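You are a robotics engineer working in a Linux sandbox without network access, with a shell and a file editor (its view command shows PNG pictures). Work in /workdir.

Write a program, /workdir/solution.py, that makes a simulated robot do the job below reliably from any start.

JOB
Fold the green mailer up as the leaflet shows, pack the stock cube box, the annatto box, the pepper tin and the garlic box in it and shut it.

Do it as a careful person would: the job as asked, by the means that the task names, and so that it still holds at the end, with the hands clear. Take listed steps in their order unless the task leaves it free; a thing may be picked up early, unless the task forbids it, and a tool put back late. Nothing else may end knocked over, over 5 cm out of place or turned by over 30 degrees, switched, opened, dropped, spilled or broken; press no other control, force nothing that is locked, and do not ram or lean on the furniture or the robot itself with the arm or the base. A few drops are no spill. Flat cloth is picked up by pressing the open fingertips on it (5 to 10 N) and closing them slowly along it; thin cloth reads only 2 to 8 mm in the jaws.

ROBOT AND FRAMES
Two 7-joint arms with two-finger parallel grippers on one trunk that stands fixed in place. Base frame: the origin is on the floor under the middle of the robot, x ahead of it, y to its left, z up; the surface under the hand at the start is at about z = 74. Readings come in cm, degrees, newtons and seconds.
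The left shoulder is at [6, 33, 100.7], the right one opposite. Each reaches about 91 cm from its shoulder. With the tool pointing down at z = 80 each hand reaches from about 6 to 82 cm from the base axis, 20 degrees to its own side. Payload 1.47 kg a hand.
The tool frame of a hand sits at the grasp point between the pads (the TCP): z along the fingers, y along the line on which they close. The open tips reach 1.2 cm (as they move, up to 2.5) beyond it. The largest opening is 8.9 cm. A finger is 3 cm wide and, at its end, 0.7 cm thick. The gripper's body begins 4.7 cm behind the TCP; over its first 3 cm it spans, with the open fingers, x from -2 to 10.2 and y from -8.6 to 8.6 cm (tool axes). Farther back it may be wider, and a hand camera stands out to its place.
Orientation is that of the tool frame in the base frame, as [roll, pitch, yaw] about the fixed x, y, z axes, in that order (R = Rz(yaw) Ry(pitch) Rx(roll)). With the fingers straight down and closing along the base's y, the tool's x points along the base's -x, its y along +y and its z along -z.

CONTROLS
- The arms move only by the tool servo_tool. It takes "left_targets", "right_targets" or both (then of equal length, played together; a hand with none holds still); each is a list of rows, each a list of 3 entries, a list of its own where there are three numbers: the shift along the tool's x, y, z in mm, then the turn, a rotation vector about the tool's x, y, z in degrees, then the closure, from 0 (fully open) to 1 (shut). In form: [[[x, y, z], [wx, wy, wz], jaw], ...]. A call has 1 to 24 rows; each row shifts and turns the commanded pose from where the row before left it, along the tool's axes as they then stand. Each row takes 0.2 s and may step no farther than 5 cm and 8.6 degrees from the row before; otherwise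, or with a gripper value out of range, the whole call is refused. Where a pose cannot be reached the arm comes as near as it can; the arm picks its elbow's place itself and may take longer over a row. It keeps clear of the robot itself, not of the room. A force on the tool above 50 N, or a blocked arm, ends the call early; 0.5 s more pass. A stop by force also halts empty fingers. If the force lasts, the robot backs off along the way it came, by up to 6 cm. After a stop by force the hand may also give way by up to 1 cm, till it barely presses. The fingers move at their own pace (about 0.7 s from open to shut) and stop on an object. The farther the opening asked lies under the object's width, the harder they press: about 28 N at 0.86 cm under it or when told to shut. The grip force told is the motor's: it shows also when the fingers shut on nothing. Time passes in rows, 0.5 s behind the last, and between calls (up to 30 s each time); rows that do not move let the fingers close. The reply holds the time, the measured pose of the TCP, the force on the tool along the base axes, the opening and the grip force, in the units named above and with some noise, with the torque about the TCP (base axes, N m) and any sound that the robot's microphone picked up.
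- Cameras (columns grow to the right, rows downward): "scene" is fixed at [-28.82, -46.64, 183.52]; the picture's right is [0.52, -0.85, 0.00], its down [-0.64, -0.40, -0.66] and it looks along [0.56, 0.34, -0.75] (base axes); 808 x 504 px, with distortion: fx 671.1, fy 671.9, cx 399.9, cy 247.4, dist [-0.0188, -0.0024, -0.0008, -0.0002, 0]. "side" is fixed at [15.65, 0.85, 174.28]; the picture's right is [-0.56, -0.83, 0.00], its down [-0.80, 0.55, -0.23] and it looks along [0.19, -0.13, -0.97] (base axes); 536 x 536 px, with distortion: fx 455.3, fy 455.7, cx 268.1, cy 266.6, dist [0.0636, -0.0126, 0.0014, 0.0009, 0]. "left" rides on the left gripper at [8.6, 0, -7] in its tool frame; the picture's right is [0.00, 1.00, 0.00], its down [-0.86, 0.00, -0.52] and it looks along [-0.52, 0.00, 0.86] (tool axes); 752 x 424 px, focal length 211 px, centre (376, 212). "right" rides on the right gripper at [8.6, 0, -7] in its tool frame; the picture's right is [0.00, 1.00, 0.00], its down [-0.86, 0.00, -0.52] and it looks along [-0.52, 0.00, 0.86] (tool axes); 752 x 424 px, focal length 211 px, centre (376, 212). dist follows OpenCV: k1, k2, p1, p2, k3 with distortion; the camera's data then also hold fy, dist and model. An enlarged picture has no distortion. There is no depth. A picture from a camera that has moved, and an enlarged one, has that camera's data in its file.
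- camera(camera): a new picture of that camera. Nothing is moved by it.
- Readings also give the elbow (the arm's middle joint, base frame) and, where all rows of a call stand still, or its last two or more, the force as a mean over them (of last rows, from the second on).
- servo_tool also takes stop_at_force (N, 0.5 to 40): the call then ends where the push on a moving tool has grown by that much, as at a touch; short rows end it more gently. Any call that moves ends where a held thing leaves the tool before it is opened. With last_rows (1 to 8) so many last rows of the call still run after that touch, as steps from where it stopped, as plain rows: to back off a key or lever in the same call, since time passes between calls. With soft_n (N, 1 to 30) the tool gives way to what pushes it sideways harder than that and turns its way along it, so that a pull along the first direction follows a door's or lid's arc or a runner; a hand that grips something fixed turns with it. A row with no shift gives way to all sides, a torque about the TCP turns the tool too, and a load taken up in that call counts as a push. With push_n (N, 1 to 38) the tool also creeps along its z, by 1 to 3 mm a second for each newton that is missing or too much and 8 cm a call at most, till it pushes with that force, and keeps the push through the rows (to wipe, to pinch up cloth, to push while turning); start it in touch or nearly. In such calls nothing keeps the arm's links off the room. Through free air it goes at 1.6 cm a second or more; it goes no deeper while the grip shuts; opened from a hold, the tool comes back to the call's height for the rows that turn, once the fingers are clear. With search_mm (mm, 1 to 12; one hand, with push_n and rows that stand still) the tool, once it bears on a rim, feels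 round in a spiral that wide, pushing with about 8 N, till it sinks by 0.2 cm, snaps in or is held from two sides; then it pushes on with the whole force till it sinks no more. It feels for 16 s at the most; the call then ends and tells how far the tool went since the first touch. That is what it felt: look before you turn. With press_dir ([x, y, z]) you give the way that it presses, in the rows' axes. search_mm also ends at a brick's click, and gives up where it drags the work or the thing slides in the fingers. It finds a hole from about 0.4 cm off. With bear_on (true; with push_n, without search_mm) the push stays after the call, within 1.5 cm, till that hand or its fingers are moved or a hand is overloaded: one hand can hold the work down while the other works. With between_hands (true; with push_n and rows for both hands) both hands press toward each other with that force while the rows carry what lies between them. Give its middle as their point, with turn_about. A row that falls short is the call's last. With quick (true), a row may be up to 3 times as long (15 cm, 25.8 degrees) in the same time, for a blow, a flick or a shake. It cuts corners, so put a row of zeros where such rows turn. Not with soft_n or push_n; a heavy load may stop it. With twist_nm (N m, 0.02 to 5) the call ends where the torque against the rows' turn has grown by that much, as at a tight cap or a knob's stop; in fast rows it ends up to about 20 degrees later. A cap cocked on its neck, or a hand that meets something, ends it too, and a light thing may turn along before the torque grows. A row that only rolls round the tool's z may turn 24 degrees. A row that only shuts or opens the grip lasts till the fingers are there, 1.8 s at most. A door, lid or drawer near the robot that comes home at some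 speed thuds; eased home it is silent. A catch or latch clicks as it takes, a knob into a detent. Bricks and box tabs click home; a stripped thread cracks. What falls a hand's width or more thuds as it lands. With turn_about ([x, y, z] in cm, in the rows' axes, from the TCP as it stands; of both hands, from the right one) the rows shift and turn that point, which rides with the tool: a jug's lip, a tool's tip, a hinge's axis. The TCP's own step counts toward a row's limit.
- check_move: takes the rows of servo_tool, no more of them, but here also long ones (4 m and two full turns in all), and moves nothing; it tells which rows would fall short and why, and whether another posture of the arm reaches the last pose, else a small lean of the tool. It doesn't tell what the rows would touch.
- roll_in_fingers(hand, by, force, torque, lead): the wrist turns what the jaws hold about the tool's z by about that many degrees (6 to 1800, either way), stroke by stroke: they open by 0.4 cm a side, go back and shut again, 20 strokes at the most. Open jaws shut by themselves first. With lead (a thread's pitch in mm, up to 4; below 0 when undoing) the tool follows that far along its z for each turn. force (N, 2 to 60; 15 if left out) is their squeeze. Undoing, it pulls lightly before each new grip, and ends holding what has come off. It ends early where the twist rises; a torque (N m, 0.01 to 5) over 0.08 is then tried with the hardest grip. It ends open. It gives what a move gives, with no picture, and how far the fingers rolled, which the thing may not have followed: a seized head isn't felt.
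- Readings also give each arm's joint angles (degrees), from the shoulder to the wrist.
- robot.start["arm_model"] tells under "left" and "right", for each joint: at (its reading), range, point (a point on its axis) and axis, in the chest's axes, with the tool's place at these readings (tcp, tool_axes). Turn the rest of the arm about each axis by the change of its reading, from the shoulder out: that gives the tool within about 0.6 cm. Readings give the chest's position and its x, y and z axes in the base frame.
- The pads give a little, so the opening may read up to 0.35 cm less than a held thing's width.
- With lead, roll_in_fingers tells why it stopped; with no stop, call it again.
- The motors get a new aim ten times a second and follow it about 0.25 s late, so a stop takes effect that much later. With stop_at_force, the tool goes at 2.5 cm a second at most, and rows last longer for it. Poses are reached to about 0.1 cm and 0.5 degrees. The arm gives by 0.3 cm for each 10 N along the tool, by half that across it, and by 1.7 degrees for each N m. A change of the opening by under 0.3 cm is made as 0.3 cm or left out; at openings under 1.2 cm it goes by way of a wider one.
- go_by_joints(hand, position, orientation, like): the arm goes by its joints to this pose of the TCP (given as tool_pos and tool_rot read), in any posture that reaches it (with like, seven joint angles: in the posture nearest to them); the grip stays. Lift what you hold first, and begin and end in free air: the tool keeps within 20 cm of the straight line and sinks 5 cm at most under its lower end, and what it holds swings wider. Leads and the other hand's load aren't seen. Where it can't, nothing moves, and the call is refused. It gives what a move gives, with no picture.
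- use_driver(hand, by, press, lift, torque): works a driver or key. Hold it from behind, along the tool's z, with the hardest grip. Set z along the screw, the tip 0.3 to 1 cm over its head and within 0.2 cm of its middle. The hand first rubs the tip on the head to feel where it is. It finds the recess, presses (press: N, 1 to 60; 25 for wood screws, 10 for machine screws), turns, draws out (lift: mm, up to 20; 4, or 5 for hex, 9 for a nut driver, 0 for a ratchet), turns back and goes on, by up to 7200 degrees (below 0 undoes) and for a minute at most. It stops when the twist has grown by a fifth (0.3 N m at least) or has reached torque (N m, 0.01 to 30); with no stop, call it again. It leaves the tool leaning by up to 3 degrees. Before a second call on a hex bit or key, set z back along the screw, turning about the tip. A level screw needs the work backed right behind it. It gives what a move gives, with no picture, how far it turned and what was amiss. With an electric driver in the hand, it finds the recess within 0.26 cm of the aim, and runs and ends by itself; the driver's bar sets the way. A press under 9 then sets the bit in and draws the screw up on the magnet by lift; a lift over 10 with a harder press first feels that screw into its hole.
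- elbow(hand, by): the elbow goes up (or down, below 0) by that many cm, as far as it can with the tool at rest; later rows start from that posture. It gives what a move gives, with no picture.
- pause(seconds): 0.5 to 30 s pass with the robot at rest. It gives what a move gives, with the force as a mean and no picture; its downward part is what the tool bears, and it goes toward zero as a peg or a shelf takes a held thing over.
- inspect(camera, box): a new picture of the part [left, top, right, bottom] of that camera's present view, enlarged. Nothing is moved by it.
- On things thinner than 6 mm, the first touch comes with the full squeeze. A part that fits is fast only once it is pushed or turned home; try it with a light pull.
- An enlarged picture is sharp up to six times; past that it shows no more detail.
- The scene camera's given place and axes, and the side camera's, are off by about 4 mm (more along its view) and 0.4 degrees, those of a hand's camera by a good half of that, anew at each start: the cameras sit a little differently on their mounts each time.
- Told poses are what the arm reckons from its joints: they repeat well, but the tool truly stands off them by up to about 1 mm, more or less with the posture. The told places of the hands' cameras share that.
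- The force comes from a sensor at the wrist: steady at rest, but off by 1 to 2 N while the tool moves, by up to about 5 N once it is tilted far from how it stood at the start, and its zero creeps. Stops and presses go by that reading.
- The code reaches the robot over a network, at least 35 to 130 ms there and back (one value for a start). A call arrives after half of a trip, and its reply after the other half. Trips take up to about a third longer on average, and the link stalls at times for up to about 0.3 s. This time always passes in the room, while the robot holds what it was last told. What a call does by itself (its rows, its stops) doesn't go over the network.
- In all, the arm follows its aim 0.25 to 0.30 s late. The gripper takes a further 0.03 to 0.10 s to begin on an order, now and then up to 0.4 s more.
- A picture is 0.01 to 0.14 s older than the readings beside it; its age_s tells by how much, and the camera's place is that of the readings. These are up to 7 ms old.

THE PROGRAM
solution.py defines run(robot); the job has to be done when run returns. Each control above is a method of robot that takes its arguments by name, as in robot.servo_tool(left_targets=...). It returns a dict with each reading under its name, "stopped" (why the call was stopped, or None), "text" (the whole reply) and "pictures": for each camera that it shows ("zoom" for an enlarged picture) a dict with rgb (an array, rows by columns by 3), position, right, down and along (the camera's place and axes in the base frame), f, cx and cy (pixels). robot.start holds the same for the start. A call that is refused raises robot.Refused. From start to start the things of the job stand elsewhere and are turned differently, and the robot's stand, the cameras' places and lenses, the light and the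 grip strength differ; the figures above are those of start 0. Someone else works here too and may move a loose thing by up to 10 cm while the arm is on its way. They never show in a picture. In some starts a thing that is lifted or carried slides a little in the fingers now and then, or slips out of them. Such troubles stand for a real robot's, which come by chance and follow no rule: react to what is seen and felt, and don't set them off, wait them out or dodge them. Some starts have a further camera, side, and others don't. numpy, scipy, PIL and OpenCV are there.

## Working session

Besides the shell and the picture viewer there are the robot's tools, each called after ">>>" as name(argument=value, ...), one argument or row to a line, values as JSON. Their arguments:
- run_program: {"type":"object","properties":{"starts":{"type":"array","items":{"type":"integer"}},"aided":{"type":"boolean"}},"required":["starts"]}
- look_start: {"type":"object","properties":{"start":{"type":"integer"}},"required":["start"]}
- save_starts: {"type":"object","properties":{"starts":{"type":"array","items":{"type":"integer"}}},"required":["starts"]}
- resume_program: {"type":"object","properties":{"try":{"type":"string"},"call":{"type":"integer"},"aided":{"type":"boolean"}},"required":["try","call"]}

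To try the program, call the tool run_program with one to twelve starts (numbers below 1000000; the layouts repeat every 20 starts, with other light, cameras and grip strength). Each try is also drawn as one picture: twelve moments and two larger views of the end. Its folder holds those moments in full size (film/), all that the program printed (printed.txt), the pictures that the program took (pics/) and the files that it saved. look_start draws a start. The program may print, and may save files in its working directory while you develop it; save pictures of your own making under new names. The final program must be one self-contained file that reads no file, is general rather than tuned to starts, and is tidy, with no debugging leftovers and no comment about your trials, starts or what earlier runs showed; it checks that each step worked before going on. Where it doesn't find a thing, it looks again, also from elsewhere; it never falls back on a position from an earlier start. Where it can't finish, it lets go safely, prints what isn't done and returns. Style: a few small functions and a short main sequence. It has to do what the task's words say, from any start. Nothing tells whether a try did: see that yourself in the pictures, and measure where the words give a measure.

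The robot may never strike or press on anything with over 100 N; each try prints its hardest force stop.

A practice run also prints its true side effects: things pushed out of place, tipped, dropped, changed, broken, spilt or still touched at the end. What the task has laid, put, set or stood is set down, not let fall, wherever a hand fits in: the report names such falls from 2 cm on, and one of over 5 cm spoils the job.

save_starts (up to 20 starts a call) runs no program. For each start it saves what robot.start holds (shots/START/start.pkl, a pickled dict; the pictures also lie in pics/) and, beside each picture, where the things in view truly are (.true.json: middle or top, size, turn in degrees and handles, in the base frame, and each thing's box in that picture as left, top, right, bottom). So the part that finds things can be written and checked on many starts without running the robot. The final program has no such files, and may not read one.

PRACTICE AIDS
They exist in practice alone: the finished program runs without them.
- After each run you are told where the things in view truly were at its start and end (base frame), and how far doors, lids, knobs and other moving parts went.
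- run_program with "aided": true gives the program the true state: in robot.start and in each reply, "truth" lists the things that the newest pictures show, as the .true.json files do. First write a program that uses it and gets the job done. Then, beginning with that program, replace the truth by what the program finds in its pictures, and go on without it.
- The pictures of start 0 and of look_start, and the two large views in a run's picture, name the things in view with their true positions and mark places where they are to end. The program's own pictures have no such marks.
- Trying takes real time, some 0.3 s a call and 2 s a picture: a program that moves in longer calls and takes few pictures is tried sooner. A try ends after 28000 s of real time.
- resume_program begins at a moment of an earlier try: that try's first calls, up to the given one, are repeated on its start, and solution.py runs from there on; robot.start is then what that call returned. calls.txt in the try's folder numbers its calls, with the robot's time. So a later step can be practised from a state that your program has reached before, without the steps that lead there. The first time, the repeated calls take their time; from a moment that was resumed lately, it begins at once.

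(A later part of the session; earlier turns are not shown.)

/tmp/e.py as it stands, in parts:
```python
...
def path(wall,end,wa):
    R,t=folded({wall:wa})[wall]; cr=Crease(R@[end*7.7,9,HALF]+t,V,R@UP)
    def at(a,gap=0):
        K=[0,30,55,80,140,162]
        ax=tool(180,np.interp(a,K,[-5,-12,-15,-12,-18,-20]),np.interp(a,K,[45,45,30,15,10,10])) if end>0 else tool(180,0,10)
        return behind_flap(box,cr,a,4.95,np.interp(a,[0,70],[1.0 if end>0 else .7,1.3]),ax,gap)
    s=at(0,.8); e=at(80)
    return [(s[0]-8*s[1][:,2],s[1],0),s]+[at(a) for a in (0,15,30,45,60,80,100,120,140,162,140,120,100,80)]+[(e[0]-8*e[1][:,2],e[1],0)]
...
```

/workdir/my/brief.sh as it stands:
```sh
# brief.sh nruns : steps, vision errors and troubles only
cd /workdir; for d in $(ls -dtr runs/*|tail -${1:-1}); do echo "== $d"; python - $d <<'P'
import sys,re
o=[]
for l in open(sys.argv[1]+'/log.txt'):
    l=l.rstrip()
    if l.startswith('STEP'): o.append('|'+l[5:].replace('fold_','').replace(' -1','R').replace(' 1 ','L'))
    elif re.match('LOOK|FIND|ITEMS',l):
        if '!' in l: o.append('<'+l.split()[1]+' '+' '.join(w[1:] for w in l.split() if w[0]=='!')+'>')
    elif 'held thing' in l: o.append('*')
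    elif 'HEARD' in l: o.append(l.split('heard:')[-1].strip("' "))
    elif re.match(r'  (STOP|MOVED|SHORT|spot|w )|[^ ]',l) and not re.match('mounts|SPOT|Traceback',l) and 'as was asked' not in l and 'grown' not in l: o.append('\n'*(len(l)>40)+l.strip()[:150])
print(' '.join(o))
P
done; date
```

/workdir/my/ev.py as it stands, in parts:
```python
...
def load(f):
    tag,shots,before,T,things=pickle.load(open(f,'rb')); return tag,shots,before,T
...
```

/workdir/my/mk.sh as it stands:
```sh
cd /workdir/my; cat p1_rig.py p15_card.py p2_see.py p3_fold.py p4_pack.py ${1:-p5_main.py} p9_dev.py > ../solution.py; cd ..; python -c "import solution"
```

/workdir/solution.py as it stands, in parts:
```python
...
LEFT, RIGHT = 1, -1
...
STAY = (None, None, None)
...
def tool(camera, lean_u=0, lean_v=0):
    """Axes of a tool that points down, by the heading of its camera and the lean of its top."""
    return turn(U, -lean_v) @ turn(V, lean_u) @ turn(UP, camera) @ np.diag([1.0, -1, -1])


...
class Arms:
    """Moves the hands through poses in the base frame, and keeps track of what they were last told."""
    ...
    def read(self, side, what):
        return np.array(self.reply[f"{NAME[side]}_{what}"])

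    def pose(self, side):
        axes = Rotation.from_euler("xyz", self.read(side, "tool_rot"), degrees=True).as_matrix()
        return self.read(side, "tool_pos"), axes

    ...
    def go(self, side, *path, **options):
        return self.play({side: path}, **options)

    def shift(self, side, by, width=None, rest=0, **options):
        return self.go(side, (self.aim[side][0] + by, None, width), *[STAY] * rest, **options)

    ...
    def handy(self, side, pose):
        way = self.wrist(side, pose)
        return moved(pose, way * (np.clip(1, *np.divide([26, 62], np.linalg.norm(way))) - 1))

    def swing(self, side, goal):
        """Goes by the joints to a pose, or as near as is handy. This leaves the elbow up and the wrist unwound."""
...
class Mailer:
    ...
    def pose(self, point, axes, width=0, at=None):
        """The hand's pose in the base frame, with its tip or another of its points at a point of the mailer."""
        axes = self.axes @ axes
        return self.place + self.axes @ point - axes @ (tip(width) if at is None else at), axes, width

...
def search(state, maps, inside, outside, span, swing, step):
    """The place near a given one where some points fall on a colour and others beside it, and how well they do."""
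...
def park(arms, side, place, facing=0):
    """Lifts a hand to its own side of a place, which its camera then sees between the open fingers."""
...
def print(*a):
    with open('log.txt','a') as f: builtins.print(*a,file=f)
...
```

>>> run_program(
  starts=[34,29,25,38],
  aided=true,
)

```text
start 34: the program ran to its end; ended at 1335 s after 667 calls; force stops 0; side effects: none; picture: runs/063_start34/film.png
truly, at the start (base frame, cm): green mailer middle [31.1, 28.2, 74.1], turned -87.0 degrees; stock cube box middle [60.0, -3.4, 75.8], turned 100.0 degrees; green mailer inside top [31.5, 28.2, 74.3], turned -87.0 degrees; annatto box middle [53.1, -5.0, 75.8], turned 93.0 degrees; pepper tin middle [46.1, -5.1, 75.8], turned 99.0 degrees; garlic box middle [39.2, -6.8, 75.8], turned 95.0 degrees; seasoning board middle [48.9, -5.2, 75.6], turned 97.0 degrees; green mailer back wall middle [39.4, 28.6, 74.1], turned to -0.0 degrees (shut 90.0, open 0.0); green mailer right back ear middle [39.9, 17.3, 74.1], turned to 0.0 degrees (shut 90.0, open 0.0); green mailer lid middle [47.6, 29.1, 74.1], turned to -0.0 degrees (shut 90.0, open 0.0); green mailer right lid wing middle [48.2, 18.7, 74.1], turned to 0.0 degrees (shut 90.0, open 0.0); green mailer right outer wall middle [31.8, 15.9, 74.1], turned to -0.0 degrees (shut 90.0, open 0.0); green mailer right wall top middle [31.9, 12.7, 74.1], turned to 0.0 degrees (shut 90.0, open 0.0); green mailer right inner wall middle [32.1, 9.5, 74.1], turned to 0.0 degrees (shut 90.0, open 0.0); green mailer left back ear middle [38.7, 40.0, 74.1], turned to 0.0 degrees (shut 90.0, open 0.0); green mailer tuck flap middle [55.3, 29.5, 74.1], turned to -0.0 degrees (shut 90.0, open 0.0)
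truly, at the end (base frame, cm): green mailer middle [34.1, 27.1, 74.1], turned -63.0 degrees; stock cube box middle [33.3, 30.1, 75.1], turned 27.0 degrees; green mailer inside top [34.5, 27.3, 74.3], turned -63.0 degrees; annatto box middle [35.2, 24.3, 75.1], turned -153.0 degrees; pepper tin middle [35.5, 24.5, 76.8], turned -153.0 degrees; garlic box middle [32.5, 29.7, 76.8], turned -153.0 degrees; green mailer left wall top middle [30.1, 35.1, 80.0], turned to 83.4 degrees (shut 90.0, open 0.0); green mailer right wall top middle [38.2, 19.1, 80.0], turned to 83.0 degrees (shut 90.0, open 0.0); green mailer left lid wing middle [30.5, 34.3, 77.8], turned to 94.0 degrees (shut 90.0, open 0.0); green mailer left outer wall middle [29.9, 35.4, 77.1], turned to 89.6 degrees (shut 90.0, open 0.0); green mailer left back ear middle [32.7, 36.5, 76.9], turned to 89.5 degrees (shut 90.0, open 0.0); green mailer left inner wall middle [30.2, 34.8, 77.2], turned to 95.8 degrees (shut 90.0, open 0.0); green mailer right front ear middle [35.5, 17.7, 77.0], turned to 89.5 degrees (shut 90.0, open 0.0); green mailer left front ear middle [27.3, 33.7, 77.0], turned to 89.5 degrees (shut 90.0, open 0.0); green mailer right lid wing middle [37.8, 19.9, 77.8], turned to 93.3 degrees (shut 90.0, open 0.0); green mailer right outer wall middle [38.4, 18.8, 77.1], turned to 89.6 degrees (shut 90.0, open 0.0)
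truly, parts that move: green mailer back wall turns from 90 (shut) to 0 (open) degrees: -0 at the start, -0.1 to 146.9 on the way, 91.3 at the end; green mailer right back ear turns from 90 (shut) to 0 (open) degrees: 0 at the start, -25.5 to 152.4 on the way, 89.5 at the end; green mailer lid turns from 90 (shut) to 0 (open) degrees: -0 at the start, -6.5 to 89.3 on the way, 89.3 at the end; green mailer right lid wing turns from 90 (shut) to 0 (open) degrees: 0 at the start, 0 to 157.6 on the way, 93.3 at the end; green mailer right outer wall turns from 90 (shut) to 0 (open) degrees: -0 at the start, -2.1 to 90.4 on the way, 89.6 at the end; green mailer right wall top turns from 90 (shut) to 0 (open) degrees: 0 at the start, -0.4 to 99.2 on the way, 83 at the end; green mailer right inner wall turns from 90 (shut) to 0 (open) degrees: 0 at the start, 0 to 109.5 on the way, 96.2 at the end; green mailer left back ear turns from 90 (shut) to 0 (open) degrees: 0 at the start, -11.7 to 155 on the way, 89.5 at the end

start 29: the program ran to its end; ended at 1593 s after 792 calls; force stops 1, the hardest at 50 N; side effects: none; picture: runs/063_start29/film.png
truly, at the start (base frame, cm): green mailer middle [40.1, 22.7, 74.1], turned -109.0 degrees; stock cube box middle [46.4, -3.9, 75.8], turned -132.0 degrees; green mailer inside top [40.5, 22.6, 74.3], turned -109.0 degrees; annatto box middle [51.9, -8.2, 75.8], turned -139.0 degrees; pepper tin middle [56.3, -13.7, 75.8], turned -133.0 degrees; garlic box middle [61.9, -18.0, 75.8], turned -137.0 degrees; seasoning board middle [54.6, -11.5, 75.6], turned -135.0 degrees; green mailer back wall middle [48.0, 20.0, 74.1], turned to -0.0 degrees (shut 90.0, open 0.0); green mailer left back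 ear middle [51.5, 30.8, 74.1], turned to 0.0 degrees (shut 90.0, open 0.0); green mailer left outer wall middle [44.1, 34.3, 74.1], turned to -0.0 degrees (shut 90.0, open 0.0); green mailer right inner wall middle [34.1, 5.0, 74.1], turned to 0.0 degrees (shut 90.0, open 0.0); green mailer right lid wing middle [52.5, 7.6, 74.1], turned to 0.0 degrees (shut 90.0, open 0.0); green mailer right back ear middle [44.2, 9.3, 74.1], turned to 0.0 degrees (shut 90.0, open 0.0); green mailer left wall top middle [45.1, 37.4, 74.1], turned to 0.0 degrees (shut 90.0, open 0.0); green mailer lid middle [55.7, 17.4, 74.1], turned to -0.0 degrees (shut 90.0, open 0.0); green mailer left lid wing middle [59.1, 27.2, 74.1], turned to 0.0 degrees (shut 90.0, open 0.0)
truly, at the end (base frame, cm): green mailer middle [40.4, 25.4, 74.1], turned -65.0 degrees; stock cube box middle [39.4, 28.2, 75.1], turned 24.0 degrees; green mailer inside top [40.7, 25.6, 74.3], turned -65.0 degrees; annatto box middle [41.2, 22.3, 75.1], turned 24.0 degrees; garlic box middle [39.2, 28.2, 76.8], turned -156.0 degrees; green mailer left wall top middle [36.6, 33.6, 80.0], turned to 83.1 degrees (shut 90.0, open 0.0); green mailer right wall top middle [44.1, 17.2, 80.0], turned to 82.5 degrees (shut 90.0, open 0.0); green mailer left lid wing middle [37.0, 32.8, 77.7], turned to 93.7 degrees (shut 90.0, open 0.0); green mailer left outer wall middle [36.5, 33.9, 77.1], turned to 89.6 degrees (shut 90.0, open 0.0); green mailer left front ear middle [33.8, 32.3, 76.9], turned to 89.5 degrees (shut 90.0, open 0.0); green mailer left inner wall middle [36.8, 33.3, 77.2], turned to 96.1 degrees (shut 90.0, open 0.0); green mailer left back ear middle [39.3, 34.8, 76.9], turned to 89.5 degrees (shut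 90.0, open 0.0); green mailer right front ear middle [41.3, 15.9, 76.9], turned to 89.5 degrees (shut 90.0, open 0.0); green mailer right lid wing middle [43.7, 18.1, 77.7], turned to 93.5 degrees (shut 90.0, open 0.0); green mailer right outer wall middle [44.2, 16.9, 77.1], turned to 89.6 degrees (shut 90.0, open 0.0); green mailer right inner wall middle [43.9, 17.6, 77.2], turned to 96.7 degrees (shut 90.0, open 0.0)
truly, parts that move: green mailer back wall turns from 90 (shut) to 0 (open) degrees: -0 at the start, -0.1 to 146 on the way, 91.2 at the end; green mailer left back ear turns from 90 (shut) to 0 (open) degrees: 0 at the start, -9.9 to 158 on the way, 89.5 at the end; green mailer left outer wall turns from 90 (shut) to 0 (open) degrees: -0 at the start, -0.4 to 90.6 on the way, 89.6 at the end; green mailer right inner wall turns from 90 (shut) to 0 (open) degrees: 0 at the start, 0 to 107.3 on the way, 96.7 at the end; green mailer right lid wing turns from 90 (shut) to 0 (open) degrees: 0 at the start, 0 to 157.7 on the way, 93.5 at the end; green mailer right back ear turns from 90 (shut) to 0 (open) degrees: 0 at the start, -22.8 to 151 on the way, 89.5 at the end; green mailer left wall top turns from 90 (shut) to 0 (open) degrees: 0 at the start, 0 to 90.1 on the way, 83.1 at the end; green mailer lid turns from 90 (shut) to 0 (open) degrees: -0 at the start, -6.5 to 89.8 on the way, 89.8 at the end

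start 25: the program ran to its end; ended at 1481 s after 719 calls; force stops 0; side effects: none; picture: runs/063_start25/film.png
truly, at the start (base frame, cm): green mailer middle [33.3, 14.6, 74.1], turned -93.0 degrees; stock cube box middle [43.3, -11.4, 75.8], turned -152.0 degrees; green mailer inside top [33.7, 14.5, 74.3], turned -93.0 degrees; annatto box middle [47.0, -17.4, 75.8], turned -159.0 degrees; pepper tin middle [49.2, -24.1, 75.8], turned -153.0 degrees; garlic box middle [52.9, -30.1, 75.8], turned -157.0 degrees; seasoning board middle [48.4, -21.4, 75.6], turned -155.0 degrees; green mailer back wall middle [41.6, 14.1, 74.1], turned to -0.0 degrees (shut 90.0, open 0.0); green mailer lid middle [49.8, 13.6, 74.1], turned to -0.0 degrees (shut 90.0, open 0.0); green mailer right lid wing middle [49.2, 3.3, 74.1], turned to 0.0 degrees (shut 90.0, open 0.0); green mailer right back ear middle [40.8, 2.7, 74.1], turned to 0.0 degrees (shut 90.0, open 0.0); green mailer tuck flap middle [57.5, 13.2, 74.1], turned to -0.0 degrees (shut 90.0, open 0.0); green mailer left lid wing middle [50.4, 23.9, 74.1], turned to 0.0 degrees (shut 90.0, open 0.0); green mailer left back ear middle [42.1, 25.4, 74.1], turned to 0.0 degrees (shut 90.0, open 0.0); green mailer right outer wall middle [32.6, 2.3, 74.1], turned to -0.0 degrees (shut 90.0, open 0.0); green mailer right wall top middle [32.4, -0.9, 74.1], turned to 0.0 degrees (shut 90.0, open 0.0)
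truly, at the end (base frame, cm): green mailer middle [35.9, 22.8, 74.1], turned -69.0 degrees; stock cube box middle [34.3, 25.5, 75.1], turned 20.0 degrees; green mailer inside top [36.3, 23.0, 74.3], turned -69.0 degrees; annatto box middle [36.5, 19.9, 75.1], turned 20.0 degrees; pepper tin middle [36.9, 19.9, 76.8], turned 20.0 degrees; garlic box middle [34.3, 25.4, 76.8], turned 21.0 degrees; green mailer left wall top middle [32.7, 31.2, 80.0], turned to 80.3 degrees (shut 90.0, open 0.0); green mailer right wall top middle [39.1, 14.4, 80.0], turned to 82.4 degrees (shut 90.0, open 0.0); green mailer left lid wing middle [33.0, 30.4, 77.8], turned to 93.3 degrees (shut 90.0, open 0.0); green mailer left outer wall middle [32.6, 31.6, 77.1], turned to 89.6 degrees (shut 90.0, open 0.0); green mailer left inner wall middle [32.8, 30.9, 77.2], turned to 98.9 degrees (shut 90.0, open 0.0); green mailer left back ear middle [35.5, 32.3, 76.9], turned to 89.5 degrees (shut 90.0, open 0.0); green mailer left front ear middle [29.8, 30.2, 77.0], turned to 89.5 degrees (shut 90.0, open 0.0); green mailer right front ear middle [36.2, 13.3, 77.0], turned to 89.5 degrees (shut 90.0, open 0.0); green mailer right lid wing middle [38.7, 15.2, 77.8], turned to 93.4 degrees (shut 90.0, open 0.0); green mailer right outer wall middle [39.2, 14.1, 77.1], turned to 89.6 degrees (shut 90.0, open 0.0)
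truly, parts that move: green mailer back wall turns from 90 (shut) to 0 (open) degrees: -0 at the start, -0.1 to 145.7 on the way, 91.3 at the end; green mailer lid turns from 90 (shut) to 0 (open) degrees: -0 at the start, -6.3 to 89.2 on the way, 89.2 at the end; green mailer right lid wing turns from 90 (shut) to 0 (open) degrees: 0 at the start, 0 to 157.5 on the way, 93.4 at the end; green mailer right back ear turns from 90 (shut) to 0 (open) degrees: 0 at the start, -22.1 to 151.2 on the way, 89.5 at the end; green mailer tuck flap turns from 90 (shut) to 0 (open) degrees: -0 at the start, -0 to 111 on the way, 90.4 at the end; green mailer left lid wing turns from 90 (shut) to 0 (open) degrees: 0 at the start, 0 to 157.6 on the way, 93.3 at the end; green mailer left back ear turns from 90 (shut) to 0 (open) degrees: 0 at the start, -9.6 to 156.2 on the way, 89.5 at the end; green mailer right outer wall turns from 90 (shut) to 0 (open) degrees: -0 at the start, -2.3 to 90.4 on the way, 89.6 at the end

start 38: the program ran to its end; ended at 727 s after 345 calls; force stops 0; side effects: mailer right front ear is still touched; mailer right back ear is still touched; picture: runs/063_start38/film.png
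truly, at the start (base frame, cm): green mailer middle [43.1, 26.3, 74.1], turned -78.0 degrees; stock cube box middle [72.2, -16.3, 75.8], turned 96.0 degrees; green mailer inside top [43.5, 26.4, 74.3], turned -78.0 degrees; annatto box middle [65.2, -17.4, 75.8], turned 89.0 degrees; pepper tin middle [58.2, -16.9, 75.8], turned 95.0 degrees; garlic box middle [51.2, -18.0, 75.8], turned 91.0 degrees; green mailer right outer wall middle [45.6, 14.3, 74.1], turned to -0.0 degrees (shut 90.0, open 0.0); green mailer right front ear middle [37.4, 13.5, 74.1], turned to -0.0 degrees (shut 90.0, open 0.0); green mailer right wall top middle [46.2, 11.1, 74.1], turned to 0.0 degrees (shut 90.0, open 0.0); green mailer front wall middle [35.0, 24.6, 74.1], turned to 0.0 degrees (shut 90.0, open 0.0); green mailer right back ear middle [53.4, 16.9, 74.1], turned to 0.0 degrees (shut 90.0, open 0.0); green mailer right inner wall middle [46.9, 8.0, 74.1], turned to 0.0 degrees (shut 90.0, open 0.0); green mailer back wall middle [51.2, 28.0, 74.1], turned to -0.0 degrees (shut 90.0, open 0.0); seasoning board middle [61.0, -17.2, 75.6], turned 93.0 degrees; green mailer right lid wing middle [61.3, 19.6, 74.1], turned to 0.0 degrees (shut 90.0, open 0.0); green mailer lid middle [59.2, 29.7, 74.1], turned to -0.0 degrees (shut 90.0, open 0.0)
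truly, at the end (base frame, cm): green mailer middle [45.3, 22.4, 74.2], turned -69.0 degrees; stock cube box middle [72.2, -16.3, 75.8], turned 96.0 degrees; green mailer inside top [45.7, 22.5, 74.3], turned -69.0 degrees; annatto box middle [65.2, -17.4, 75.8], turned 89.0 degrees; pepper tin middle [58.2, -16.9, 75.8], turned 95.0 degrees; garlic box middle [51.2, -18.0, 75.8], turned 91.0 degrees; green mailer right front ear middle [45.3, 12.8, 77.2], turned to 89.9 degrees (shut 90.0, open 0.0); green mailer right back ear middle [51.5, 15.1, 77.1], turned to 89.9 degrees (shut 90.0, open 0.0); green mailer right outer wall middle [49.6, 10.9, 74.2], turned to 0.5 degrees (shut 90.0, open 0.0); green mailer right wall top middle [50.8, 7.9, 74.2], turned to 0.3 degrees (shut 90.0, open 0.0); green mailer right lid wing middle [54.6, 14.9, 85.2], turned to 0.3 degrees (shut 90.0, open 0.0); green mailer right inner wall middle [51.9, 4.9, 74.3], turned to 0.2 degrees (shut 90.0, open 0.0); green mailer front wall middle [39.9, 20.4, 77.0], turned to 83.1 degrees (shut 90.0, open 0.0); green mailer back wall middle [50.6, 24.4, 77.1], turned to 86.0 degrees (shut 90.0, open 0.0); green mailer lid middle [51.0, 24.5, 85.2], turned to 1.0 degrees (shut 90.0, open 0.0); green mailer left front ear middle [39.0, 29.6, 77.2], turned to 91.3 degrees (shut 90.0, open 0.0)
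truly, parts that move: green mailer right outer wall turns from 90 (shut) to 0 (open) degrees: -0 at the start, -1 to 7.3 on the way, 0.5 at the end; green mailer right front ear turns from 90 (shut) to 0 (open) degrees: -0 at the start, -6.7 to 154.9 on the way, 89.9 at the end; green mailer right wall top turns from 90 (shut) to 0 (open) degrees: 0 at the start, -0.4 to 1.3 on the way, 0.3 at the end; green mailer front wall turns from 90 (shut) to 0 (open) degrees: 0 at the start, 0 to 139.6 on the way, 83.1 at the end; green mailer right back ear turns from 90 (shut) to 0 (open) degrees: 0 at the start, -20.9 to 150.6 on the way, 89.9 at the end; green mailer right inner wall turns from 90 (shut) to 0 (open) degrees: 0 at the start, 0 to 0.4 on the way, 0.2 at the end; green mailer back wall turns from 90 (shut) to 0 (open) degrees: -0 at the start, -0.1 to 145.3 on the way, 86 at the end; green mailer right lid wing turns from 90 (shut) to 0 (open) degrees: 0 at the start, 0 to 0.5 on the way, 0.3 at the end
```

```bash
cd /workdir; sh my/brief.sh 4
```

```text
== runs/063_start38
spot stock c 0.68 [-0.1 -0.6] -1 |33 crease_walls |94 set_back * |159 earR front |184 earR back |199 nudge back * |236 earLfront * |273 earLback |288 roll_side 1 w 0.92 |309 click_home 1 |321 click_home 1 |333 click_home 1 
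<run_path>.Stuck: click home did not work
== runs/063_start34
|32 crease_walls |90 set_back * |155 earR front |180 earR back |195 nudge back * |232 earLfront * |269 earLback |284 roll_side 1 w 0.92 |305 click_home 1 click, click |317 roll_sideR w 0.97 |359 click_homeR click, click |371 wingR |385 wing 1 |442 put_in stock cube box 3 spot stock c 0.42 [-0.4 -0.3] 3 spot stock c 0.42 [ 0.1 -0.1] -0 set 0.8 |498 put_in annatto box -3 set 1.0 |530 put_in pepper tin -3 set 2.5 |562 put_in garlic box 3 set 2.5 |594 lower_lid |612 crease_tuck |640 tuck_in * DONE
== runs/063_start25
|33 crease_walls |88 set_back * |153 earR front |178 earR back |193 nudge back * |230 earLfront * |267 earLback |282 roll_side 1 w 0.92 |303 click_home 1 click, click |315 roll_sideR w 0.96 |357 click_homeR click, click |369 wingR |383 wing 1 |439 put_in stock cube box 3 set 0.8 |471 put_in annatto box -3 set 0.8 |503 put_in pepper tin -3 set 2.5 |535 put_in garlic box 3 set 2.5 |567 lower_lid |585 crease_tuck |613 tuck_in * |641 tuck_in * |680 tuck_in * DONE
== runs/063_start29
|34 crease_walls * |98 set_back * |186 earR front |211 earR back |226 nudge back * |263 earLfront * |300 earLback |315 roll_side 1 w 0.94 |336 click_home 1 click, click |348 roll_sideR 
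Trying again: the hand met something on its way down |389 roll_sideR w 0.94 |419 click_homeR click, click |431 wingR |445 wing 1 |501 put_in stock cube box 3 set 0.9 |533 put_in annatto box -3 set 0.8 |565 put_in pepper tin -3 set 2.5 |597 put_in garlic box 3 set 2.6 |629 lower_lid 
MOVED 634 stock cube box [39.3, 27.6, 75.1] [39.2, 27.6, 75.5] 
MOVED 635 stock cube box [39.2, 27.6, 75.5] [39.2, 27.6, 75.1] |647 crease_tuck |675 crease_tuck |692 tuck_in * |719 tuck_in 
MOVED 736 annatto box [40.8, 22.0, 75.1] [41.1, 22.3, 75.2] 
STOP 738 stopped in row 9 (left hand): the force on the tool passed its limit at 50 
Trying again: stopped in row 9 (left hand): the force on the tool passed its limit at 50 N (the readings are from after the stop); the commanded pose  |754 tuck_in * DONE
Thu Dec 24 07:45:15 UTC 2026
```

```bash
cd /workdir; sed -n '/STEP 273/,$p' runs/063_start38/log.txt | head -32 | cut -c1-130; echo; sed -n '/STEP 348/,/STEP 389/p' runs/063_start29/log.txt | cut -c1-130;  echo; sed -n '/STEP 629/,$p' runs/063_start29/log.txt | cut -c1-110
```

```text
STEP 273 fold_ear 1 back
  0 Lfe=93 Lbe=66
  8 Lbe=155
LOOK 288 [45.3 22.4] 21 front=83 back=86 lid=1 Lbe=92
STEP 288 roll_side 1
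  behind Ro=7 M [-0.  -0.1  1.4] 0 8
  down Li=5 Ro=1 Lt=6 Lo=10
  0 Lo=80 Lbe=92
  0 Li=11 Lt=13 Lo=91
  2 Lt=52 Lbe=96
  4 Li=28 Lt=83 Lo=88 Lbe=92
  6 Li=69 Lt=85 Lo=90
  0 Li=111 Lt=69 Lfe=90 Lbe=90 Fl[-1 -1  5]
  w 0.92
LOOK 309 [45.3 22.4] 21 front=83 back=86 lid=1
STEP 309 click_home 1
  pressed Li=70 Lt=49 Lfe=93 Lo=52 Fl[-6 -1 18]
LOOK 321 [45.3 22.4] 21 front=83 back=86 lid=1
STEP 321 click_home 1
  pressed Lfe=95 Fl[-6 -1 19]
LOOK 333 [45.3 22.4] 21 front=83 back=86 lid=1
STEP 333 click_home 1
  pressed Fl[-7 -1 19]
LOOK 345 [45.3 22.4] 21 front=83 back=86 lid=1
Traceback (most recent call last):
<run_path>.Stuck: click home did not work
 [array([-18., -40.,   2., 141.,   2.,  79.,  94.]), array([  27.,   44.,   26.,   92.,  -30.,   45., -134.])]
  fail Lfe=91

STEP 348 roll_side -1
LOOK 360 [41.3 27.5] 18 front=88 back=88 lid=1
LOOK 369 [41.2 27.5] 18 front=88 back=88 lid=1
Trying again: the hand met something on its way down
LOOK 389 [41.1 28.1] 18 front=88 back=88 lid=1
STEP 389 roll_side -1

STEP 629 lower_lid
  MOVED 634 stock cube box [39.3, 27.6, 75.1] [39.2, 27.6, 75.5]
  0 tuck=3 lid=32 Lw=94 M [0.  0.  0.4] 0 3
  MOVED 635 stock cube box [39.2, 27.6, 75.5] [39.2, 27.6, 75.1]
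  6 tuck=2 lid=81
LOOK 647 [40.1 24.9] 23 lid=49
STEP 647 crease_tuck
  backed lid=57 Fl[ 3  0 17]
LOOK 658 [40.1 24.9] 23 lid=57
  0 lid=79 Fl[ 3  0 15]
  5 tuck=54 front=91 lid=86 Fl[ 3  0 14] Fr[-5  0 10]
  0 tuck=43 Fl[ 5 -1 13] Fr[-8  0  4]
  0 tuck=27 lid=66 Fl[ 5 -1 13]
LOOK 675 [40.1 25. ] 24 lid=59 tuck=27
STEP 675 crease_tuck
  0 lid=73 Fl[ 3  0 14]
  5 tuck=51 lid=86 Fl[ 3  0 14] Fr[-4  1  1]
  0 tuck=97 lid=61 Fl[ 5  0 14] Fr[-3  0  0]
  0 tuck=56 lid=54 Fl[ 5  0 14]
LOOK 692 [40. 25.] 24 lid=58 tuck=56
STEP 692 tuck_in
  0 tuck=100 lid=61 Fl[ 8  1 12] Fr[-14  -3   5]
  5 tuck=73 lid=72 Fl[ 7  2 13] M [0.5 0.1 0.1] 0 
  0 tuck=46 lid=86 Fl[ 4  1 14] Fr[-1 -2  8]
  held tuck=42 Fl[ 4  1 14] Fr[-3 -2  8]
  STOP 705 stopped in row 3 (left hand): the held thing left the tool; the commanded p
LOOK 719 [40.1 25.1] 24 lid=53 tuck=46
STEP 719 tuck_in
  backed lid=58 Fl[ 3  0 15]
LOOK 730 [40.1 25.1] 24 lid=58
  MOVED 736 annatto box [40.8, 22.0, 75.1] [41.1, 22.3, 75.2]
  0 tuck=99 lid=62 Fl[10  1 12] Fr[-16  -4   6] M [0.3 0.2 0.2] 0 
  STOP 738 stopped in row 9 (left hand): the force on the tool passed its limit at 50 
Trying again: stopped in row 9 (left hand): the force on the tool passed its limit at 50 N (the readings are f
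LOOK 754 [40.5 25.5] 24 lid=53 tuck=58
STEP 754 tuck_in
  backed lid=58 Fl[ 3  0 15]
LOOK 765 [40.4 25.4] 24 lid=58
  0 tuck=112 Fl[ 3  0 15] Fr[-4  0  1]
  5 tuck=104 front=90 lid=69 Fl[ 3  0 15]
  0 lid=90 tuck=90 Fl[ 2  0 14]
  held Fl[ 2  0 14]
  STOP 779 stopped in row 3 (left hand): the held thing left the tool; the commanded p
LOOK 792 [40.4 25.4] 25 lid=90 tuck=90
DONE
```

```bash
cd /workdir; python - <<'E'
import sys,glob,pickle; sys.path.insert(0,'my')
import solution as S, numpy as np
from scipy.spatial.transform import Rotation as R
np.set_printoptions(precision=2)
for run in ('063_start29','063_start38'):
  E={1:[],-1:[]}
  for f in sorted(glob.glob(f'runs/{run}/box*.pkl')):
    B=pickle.load(open(f,'rb')); a=S.Arms.__new__(S.Arms); a.__dict__=B[1]
    for s in (1,-1):
        if s in B[2]: continue
        p,Q=a.pose(s); E[s].append(np.r_[p-a.aim[s][0],R.from_matrix(Q@a.aim[s][1].T).as_rotvec(degrees=True)])
  for s in E: print(run,s,np.mean(E[s],0),np.abs(E[s]).max(0))
  print(a.reply.keys() if run[-1]=='9' else '', a.reply['chest axes'],a.reply['chest position'])
E
sed -n '658,664p' runs/063_start29/calls.txt | cut -c1-300
```

```text
063_start29 1 [-0.01 -0.01 -0.02 -0.02 -0.05 -0.07] [0.13 0.12 0.12 0.37 0.29 0.4 ]
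063_start29 -1 [-0.03 -0.02 -0.01 -0.   -0.01 -0.03] [0.13 0.18 0.11 0.35 0.35 0.3 ]
dict_keys(['stopped', 'text', 'time', 'left_tool_pos', 'left_tool_rot', 'left_contact_force', 'left_wrist_torque', 'left_gripper_width', 'left_grasp_force', 'left_joint angles', 'left_elbow', 'right_tool_pos', 'right_tool_rot', 'right_contact_force', 'right_wrist_torque', 'right_gripper_width', 'right_grasp_force', 'right_joint angles', 'right_elbow', 'chest position', 'chest axes', 'truth', 'pictures', 'arm_model', "left joints allow a turn about the tool's z of", "right joints allow a turn about the tool's z of", 'taken', 'left_mean force', 'right_mean force', 'stopped in row 4 (right hand)', 'stopped in row 5 (right hand)', 'stopped in row 3 (left hand)', 'stopped in row 3 (right hand)', 'heard', 'stopped in row 15 (right hand)', 'stopped in row 14 (right hand)', 'stopped in row 16 (right hand)', 'stopped in row 11 (right hand)', 'stopped in row 10 (right hand)', 'stops so far', 'stopped in row 9 (left hand)']) [[1.0, -0.0001, 0.0], [0.0001, 1.0, 0.0], [0.0, 0.0, 1.0]] [-0.01, -0.0, 100.7]
063_start38 1 [-0.01 -0.   -0.05  0.04 -0.08  0.04] [0.09 0.09 0.14 0.35 0.26 0.3 ]
063_start38 -1 [-0.03  0.01 -0.02 -0.12 -0.08 -0.05] [0.1  0.08 0.14 0.29 0.3  0.2 ]
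 [[1.0, 0.0001, 0.0], [-0.0001, 1.0, 0.0], [0.0, 0.0, 1.0]] [-0.01, 0.01, 100.71]
658 1280.0 s camera
659 1286.0 s go_by_joints
660 1288.0 s servo_tool
661 1291.6 s servo_tool
662 1292.6 s servo_tool
663 1293.6 s servo_tool
664 1298.8 s servo_tool
```

```bash
cd /workdir; cat > my/m4.py <<'E'
def main(arms, box):
    rng=np.random.default_rng(0); out=[]
    park(arms,LEFT,np.array([42,30,74.]))
    def err(p):
        q=arms.pose(RIGHT); return np.r_[q[0]-p[0],Rotation.from_matrix(q[1]@p[1].T).as_rotvec(degrees=True)]
    for k in range(24):
        g=arms.handy(RIGHT,(np.array([rng.uniform(30,50),rng.uniform(-15,22),103]),tool(rng.choice([100,190]),rng.uniform(-12,5)),0))
        arms.swing(RIGHT,g); e=[err(g)]; arms.aim[RIGHT]=g
        arms.go(RIGHT,STAY,STAY); e.append(err(g))
        for by,st in (([0,0,-20],4.5),([0,0,0],1),([2,0,0],.5),([-2,0,0],.5),([-2,0,0],.5),([2,0,0],.5)):
            arms.shift(RIGHT,np.array(by),rest=2,step=st); e.append(err(arms.aim[RIGHT]))
        out.append(e)
    np.save('err.npy',out)
E
sh my/mk.sh m4.py; python - <<'E'
import pickle,glob
import solution
B=pickle.load(open(sorted(glob.glob('/workdir/runs/063_start29/box*.pkl'))[-1],'rb')); r=B[1]['reply']
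for k in ('stopped in row 4 (right hand)','stops so far','heard','right_mean force','right_contact_force'): print(k,r[k])
E
```

```text
stopped in row 4 (right hand) the held thing left the tool; the commanded pose is now the measured one
stops so far 1, the hardest at 50 N
heard click, click
right_mean force [0.5, -0.15, -0.13]
right_contact_force [0.4, 0.1, -0.5]
```

>>> run_program(
  starts=[29],
  aided=true,
)

```text
start 29: the program ran to its end; ended at 397 s after 218 calls; force stops 0; side effects: none; picture: runs/064_start29/film.png
truly, at the start (base frame, cm): green mailer middle [40.1, 22.7, 74.1], turned -109.0 degrees; stock cube box middle [46.4, -3.9, 75.8], turned -132.0 degrees; green mailer inside top [40.5, 22.6, 74.3], turned -109.0 degrees; annatto box middle [51.9, -8.2, 75.8], turned -139.0 degrees; pepper tin middle [56.3, -13.7, 75.8], turned -133.0 degrees; garlic box middle [61.9, -18.0, 75.8], turned -137.0 degrees; seasoning board middle [54.6, -11.5, 75.6], turned -135.0 degrees; green mailer back wall middle [48.0, 20.0, 74.1], turned to -0.0 degrees (shut 90.0, open 0.0); green mailer left back ear middle [51.5, 30.8, 74.1], turned to 0.0 degrees (shut 90.0, open 0.0); green mailer left outer wall middle [44.1, 34.3, 74.1], turned to -0.0 degrees (shut 90.0, open 0.0); green mailer right inner wall middle [34.1, 5.0, 74.1], turned to 0.0 degrees (shut 90.0, open 0.0); green mailer right lid wing middle [52.5, 7.6, 74.1], turned to 0.0 degrees (shut 90.0, open 0.0); green mailer right back ear middle [44.2, 9.3, 74.1], turned to 0.0 degrees (shut 90.0, open 0.0); green mailer left wall top middle [45.1, 37.4, 74.1], turned to 0.0 degrees (shut 90.0, open 0.0); green mailer lid middle [55.7, 17.4, 74.1], turned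 to -0.0 degrees (shut 90.0, open 0.0); green mailer left lid wing middle [59.1, 27.2, 74.1], turned to 0.0 degrees (shut 90.0, open 0.0)
truly, at the end (base frame, cm): green mailer middle [40.1, 22.7, 74.1], turned -109.0 degrees; stock cube box middle [46.4, -3.9, 75.8], turned -132.0 degrees; green mailer inside top [40.5, 22.6, 74.3], turned -109.0 degrees; annatto box middle [51.9, -8.2, 75.8], turned -139.0 degrees; pepper tin middle [56.3, -13.7, 75.8], turned -133.0 degrees; garlic box middle [61.9, -18.0, 75.8], turned -137.0 degrees; green mailer right inner wall middle [34.1, 5.0, 74.1], turned to 0.0 degrees (shut 90.0, open 0.0); green mailer right wall top middle [35.2, 8.0, 74.1], turned to 0.0 degrees (shut 90.0, open 0.0); green mailer right back ear middle [44.2, 9.3, 74.1], turned to 0.0 degrees (shut 90.0, open 0.0); green mailer right outer wall middle [36.2, 11.1, 74.1], turned to -0.0 degrees (shut 90.0, open 0.0); green mailer right lid wing middle [52.5, 7.6, 74.1], turned to 0.0 degrees (shut 90.0, open 0.0); green mailer right front ear middle [28.8, 14.6, 74.1], turned to -0.0 degrees (shut 90.0, open 0.0); green mailer back wall middle [48.0, 20.0, 74.1], turned to -0.0 degrees (shut 90.0, open 0.0); green mailer lid middle [55.7, 17.4, 74.1], turned to -0.0 degrees (shut 90.0, open 0.0); seasoning board middle [54.6, -11.5, 75.6], turned -135.0 degrees; green mailer front wall middle [32.3, 25.4, 74.1], turned to -0.0 degrees (shut 90.0, open 0.0)
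truly, parts that move: green mailer back wall turns from 90 (shut) to 0 (open) degrees: -0 at the start, -0 to -0 on the way, -0 at the end; green mailer left back ear turns from 90 (shut) to 0 (open) degrees: 0 at the start, 0 to 0 on the way, 0 at the end; green mailer left outer wall turns from 90 (shut) to 0 (open) degrees: -0 at the start, -0 to -0 on the way, -0 at the end; green mailer right inner wall turns from 90 (shut) to 0 (open) degrees: 0 at the start, 0 to 0 on the way, 0 at the end; green mailer right lid wing turns from 90 (shut) to 0 (open) degrees: 0 at the start, 0 to 0 on the way, 0 at the end; green mailer right back ear turns from 90 (shut) to 0 (open) degrees: 0 at the start, 0 to 0 on the way, 0 at the end; green mailer left wall top turns from 90 (shut) to 0 (open) degrees: 0 at the start, 0 to 0 on the way, 0 at the end; green mailer lid turns from 90 (shut) to 0 (open) degrees: -0 at the start, -0 to -0 on the way, -0 at the end
```

```bash
cd /workdir; python - <<'E'
import numpy as np
np.set_printoptions(precision=2,suppress=True,linewidth=200)
e=np.load('runs/064_start29/err.npy')
print(np.c_[e.mean(0),e.std(0)]); print(np.abs(e).max(0)[2])
print(np.corrcoef(e[:,:,0].T)[0],np.corrcoef(e[:,:,4].T)[0],np.corrcoef(e[:,:,0].T)[2])
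E
```

```text
[[ 0.    0.02 -0.02 -0.02  0.03 -0.05  0.03  0.04  0.04  0.14  0.13  0.13]
 [ 0.01  0.01  0.    0.02  0.01 -0.04  0.03  0.03  0.03  0.12  0.11  0.12]
 [-0.01 -0.01  0.01 -0.01  0.04 -0.05  0.04  0.04  0.03  0.09  0.12  0.12]
 [-0.   -0.01  0.02 -0.01  0.03 -0.05  0.04  0.04  0.03  0.08  0.11  0.12]
 [-0.01  0.   -0.   -0.    0.04 -0.06  0.03  0.03  0.03  0.08  0.11  0.11]
 [-0.    0.01  0.01 -0.01  0.03 -0.04  0.03  0.04  0.03  0.08  0.12  0.12]
 [ 0.    0.01  0.   -0.    0.02 -0.04  0.03  0.04  0.04  0.08  0.11  0.12]
 [-0.   -0.   -0.   -0.01  0.04 -0.05  0.03  0.04  0.03  0.08  0.12  0.12]]
[0.07 0.08 0.09 0.21 0.27 0.2 ]
[ 1.    0.82 -0.14 -0.12  0.15  0.01 -0.46  0.04] [1.   0.83 0.64 0.65 0.64 0.64 0.65 0.65] [-0.14 -0.18  1.    0.98 -0.12  0.38  0.13 -0.  ]
```

```bash
cd /workdir; for r in 063_start34 063_start25 060_start12 061_start11; do echo "=$r"; sed -n '/lower_lid/,$p' runs/$r/log.txt | grep -v -e STOP -e backed -e STEP| head -15 | sed -e 's/  */ /g' | cut -c1-70 | tr '\n' ';'; done
```

```text
=063_start34
 0 tuck=4 lid=34 Lw=94 M [ 0.1 -0. 0.3] 0 2; 6 tuck=2 lid=82;LOOK 612 [34.3 27.2] 27 lid=50;LOOK 623 [34.3 27.2] 27 lid=58; 0 lid=80 Fl[ 2 0 15]; 5 tuck=54 front=91 lid=86 Fl[ 2 0 15] Fr[-4 1 10]; 0 tuck=98 lid=61 Fl[ 4 0 15] Fr[-3 0 0]; 0 tuck=56 lid=54 Fl[ 4 0 15];LOOK 640 [34.2 27.1] 27 lid=58 tuck=56; 0 tuck=112 lid=58 Fl[ 3 0 14] Fr[-4 -1 0]; 5 tuck=104 front=90 lid=68 Fl[ 3 0 14]; 0 lid=89 tuck=90 Fl[ 2 0 14]; held Fl[ 2 0 14];LOOK 667 [34.1 27.1] 27 lid=89 tuck=90;DONE;=063_start25
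 0 tuck=3 lid=32 Lw=94 back=91 M [-0.3 0.1 0.3] 0 2; 6 lid=81;LOOK 585 [36. 22.7] 20 lid=49;LOOK 596 [35.9 22.7] 20 lid=57; 0 lid=79 Fl[ 2 0 15]; 5 tuck=49 front=91 lid=86 Fl[ 2 0 15] Fr[-4 0 0]; 0 tuck=94 lid=61 Fl[ 4 0 15] Fr[-4 1 0]; 0 tuck=55 lid=55 Fl[ 3 0 15];LOOK 613 [35.9 22.6] 20 lid=58 tuck=55; 0 tuck=100 lid=61 Fl[ 8 1 12] Fr[-13 -2 3]; 5 tuck=72 lid=72 Fl[ 7 2 13] M [0.4 0.2 0.1] 0 ; 0 tuck=46 lid=86 Fl[ 5 1 13] Fr[-2 -1 7] M [0.3 0.2 0.1] 0 ; held tuck=44 Fl[ 5 1 14] Fr[-2 -1 6] M [0.3 0.2 0.1] 0 ;LOOK 641 [36. 22.8] 20 lid=53 tuck=46;LOOK 652 [36. 22.8] 20 lid=58;=060_start12
 0 tuck=4 lid=33 Lw=95 M [-0.1 -0.1 0.3] 0 2; 6 tuck=2 lid=82;LOOK 524 [36.1 18.5] 18 lid=52 Lw=93 Rw=91; 0 lid=78 Fl[ 3 0 15]; 5 tuck=50 front=91 lid=86 Fl[ 4 0 14] Fr[-4 0 0]; 0 tuck=96 lid=60 Fl[ 5 0 14] Fr[-3 0 0]; 0 tuck=56 lid=54 Fl[ 5 0 14];LOOK 546 [36.1 18.4] 18 lid=61 tuck=51 Lw=110 Rw=93 !lid+2.9 !tuck-5.0; 0 tuck=114 lid=58 Fl[ 4 1 14] Fr[-4 0 0]; 5 tuck=104 front=90 lid=68 Fl[ 3 0 14]; 0 lid=90 tuck=90 Fl[ 3 0 13] Fr[ 1 -1 2]; held Fl[ 3 0 13];LOOK 569 [36. 18.5] 18 lid=113 tuck=62 Lw=78 Rw=80 !lid+22.5 !tuck-27.;DONE;=061_start11
 0 tuck=4 lid=34 Lw=93 M [-0.1 0.1 0.3] -0 2; 6 tuck=2 lid=82 M [-0.3 0.2 0.1] -0 ;LOOK 508 [44.6 20.4] 17 lid=52;LOOK 517 [44.8 20.6] 16 lid=55; 0 lid=79 Fl[ 2 1 15]; 5 tuck=49 front=91 lid=86 Fl[ 2 1 14] Fr[-4 0 0]; 0 tuck=96 lid=60 Fl[ 4 1 14] Fr[-3 0 0]; 0 tuck=56 lid=55 Fl[ 4 1 14];LOOK 532 [44.4 19.5] 21 lid=54 tuck=58 !y-0.9 !heading+4.2 !lid-4.0; 0 tuck=109 lid=59 Fl[ 4 0 13] Fr[-4 -1 1] M [0.4 0.8 0.1] -4 ; 5 tuck=104 lid=69 Fl[ 3 0 13] M [0.4 0.8 0.1] -4 ; 0 lid=89 tuck=90 front=89 Fl[ 3 0 12] Fr[1 0 2] M [0.4 0.8 0.1] -4 ; held Fl[ 2 0 12] M [0.4 0.8 0.1] -4 ;LOOK 556 [44.4 20.3] 17 lid=78 tuck=112 !lid-11.7 !tuck+21.4;LOOK 565 [44.4 20.4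] 17 lid=77 !lid-12.1;
```

```bash
cd /workdir; python - <<'E'
import pickle,glob,re
import solution as S
for r in sorted(glob.glob('runs/06[0-3]*')):
    L=open(r+'/log.txt').read()
    for m in re.finditer(r'((?:.*\n){3})STEP (\d+) click_home (-?1)\n((?:.*\n){2})',L):
        if ' w ' not in m[1]: continue
        s=int(m[3]); T=pickle.load(open(f'{r}/look{int(m[2]):04d}.pkl','rb'))[3]
        print(r[5:],s,[T[k,s] for k in('outer','top','inner')],round(T['front']),round(T['back']),re.findall(r'F[lr]\[.*?\]',m[1])[-1:],re.search('w .*',m[1])[0],re.findall(r'HEARD (\d+)',m[4]),m[2],re.findall('pressed.*',m[4]))
E
```

```text
061_start11 1 [89.8, 71.7, 107.0] 83 86 ['Fl[ 0 -2  4]'] w 0.91 ['294'] 289 ['pressed Lt=80 Li=99 Fl[-4  0 16]']
061_start11 -1 [89.6, 78.2, 100.2] 88 88 ['Fr[-2  2  6]'] w 0.91 ['338'] 333 ['pressed Rt=81 Ri=98 Fr[-4 -2 13]']
062_start4 1 [89.8, 72.5, 106.1] 83 87 ['Fl[-1 -1  6]'] w 0.93 ['310'] 305 ['pressed Lt=82 Li=97 Fl[-4  2 17]']
062_start4 -1 [89.6, 78.7, 98.9] 88 88 ['Fr[-2 -4  9]'] w 0.93 ['361'] 360 ['pressed Rt=89 Ri=91 front=89 Fr[-4 -3 14]']
063_start25 1 [89.8, 71.8, 106.7] 83 86 ['Fl[-1  0  7]'] w 0.92 ['308'] 303 ['pressed Lt=82 Li=98 Fl[-5  2 17]']
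063_start25 -1 [89.6, 77.7, 99.9] 88 88 ['Fr[-1  1  4]'] w 0.96 ['362'] 357 ['pressed Rt=82 Ri=98 Fr[-5 -3 13]']
063_start29 1 [89.7, 73.4, 104.9] 84 87 ['Fl[ 0 -2  7]'] w 0.94 ['341'] 336 ['pressed Lt=86 Li=95 Fl[-8  0 19]']
063_start29 -1 [89.6, 78.1, 99.6] 88 88 ['Fr[ 0 -1  6]'] w 0.94 ['424'] 419 ['pressed Rt=82 Ri=98 back=89 Fr[-4 -2 12]']
063_start34 1 [89.7, 74.2, 104.1] 84 88 ['Fl[-3 -2  9]'] w 0.92 ['310'] 305 ['pressed Lt=84 Li=95 Fl[-6 -1 18]']
063_start34 -1 [89.6, 78.1, 99.5] 88 88 ['Fr[ 0 -2  7]'] w 0.97 ['364'] 359 ['pressed Rt=82 Ri=97 back=89 Fr[-3 -3 12]']
063_start38 1 [89.8, 69.5, 109.2] 83 86 ['Fl[-1 -1  5]'] w 0.92 [] 309 ['pressed Li=70 Lt=49 Lfe=93 Lo=52 Fl[-6 -1 18]']
```

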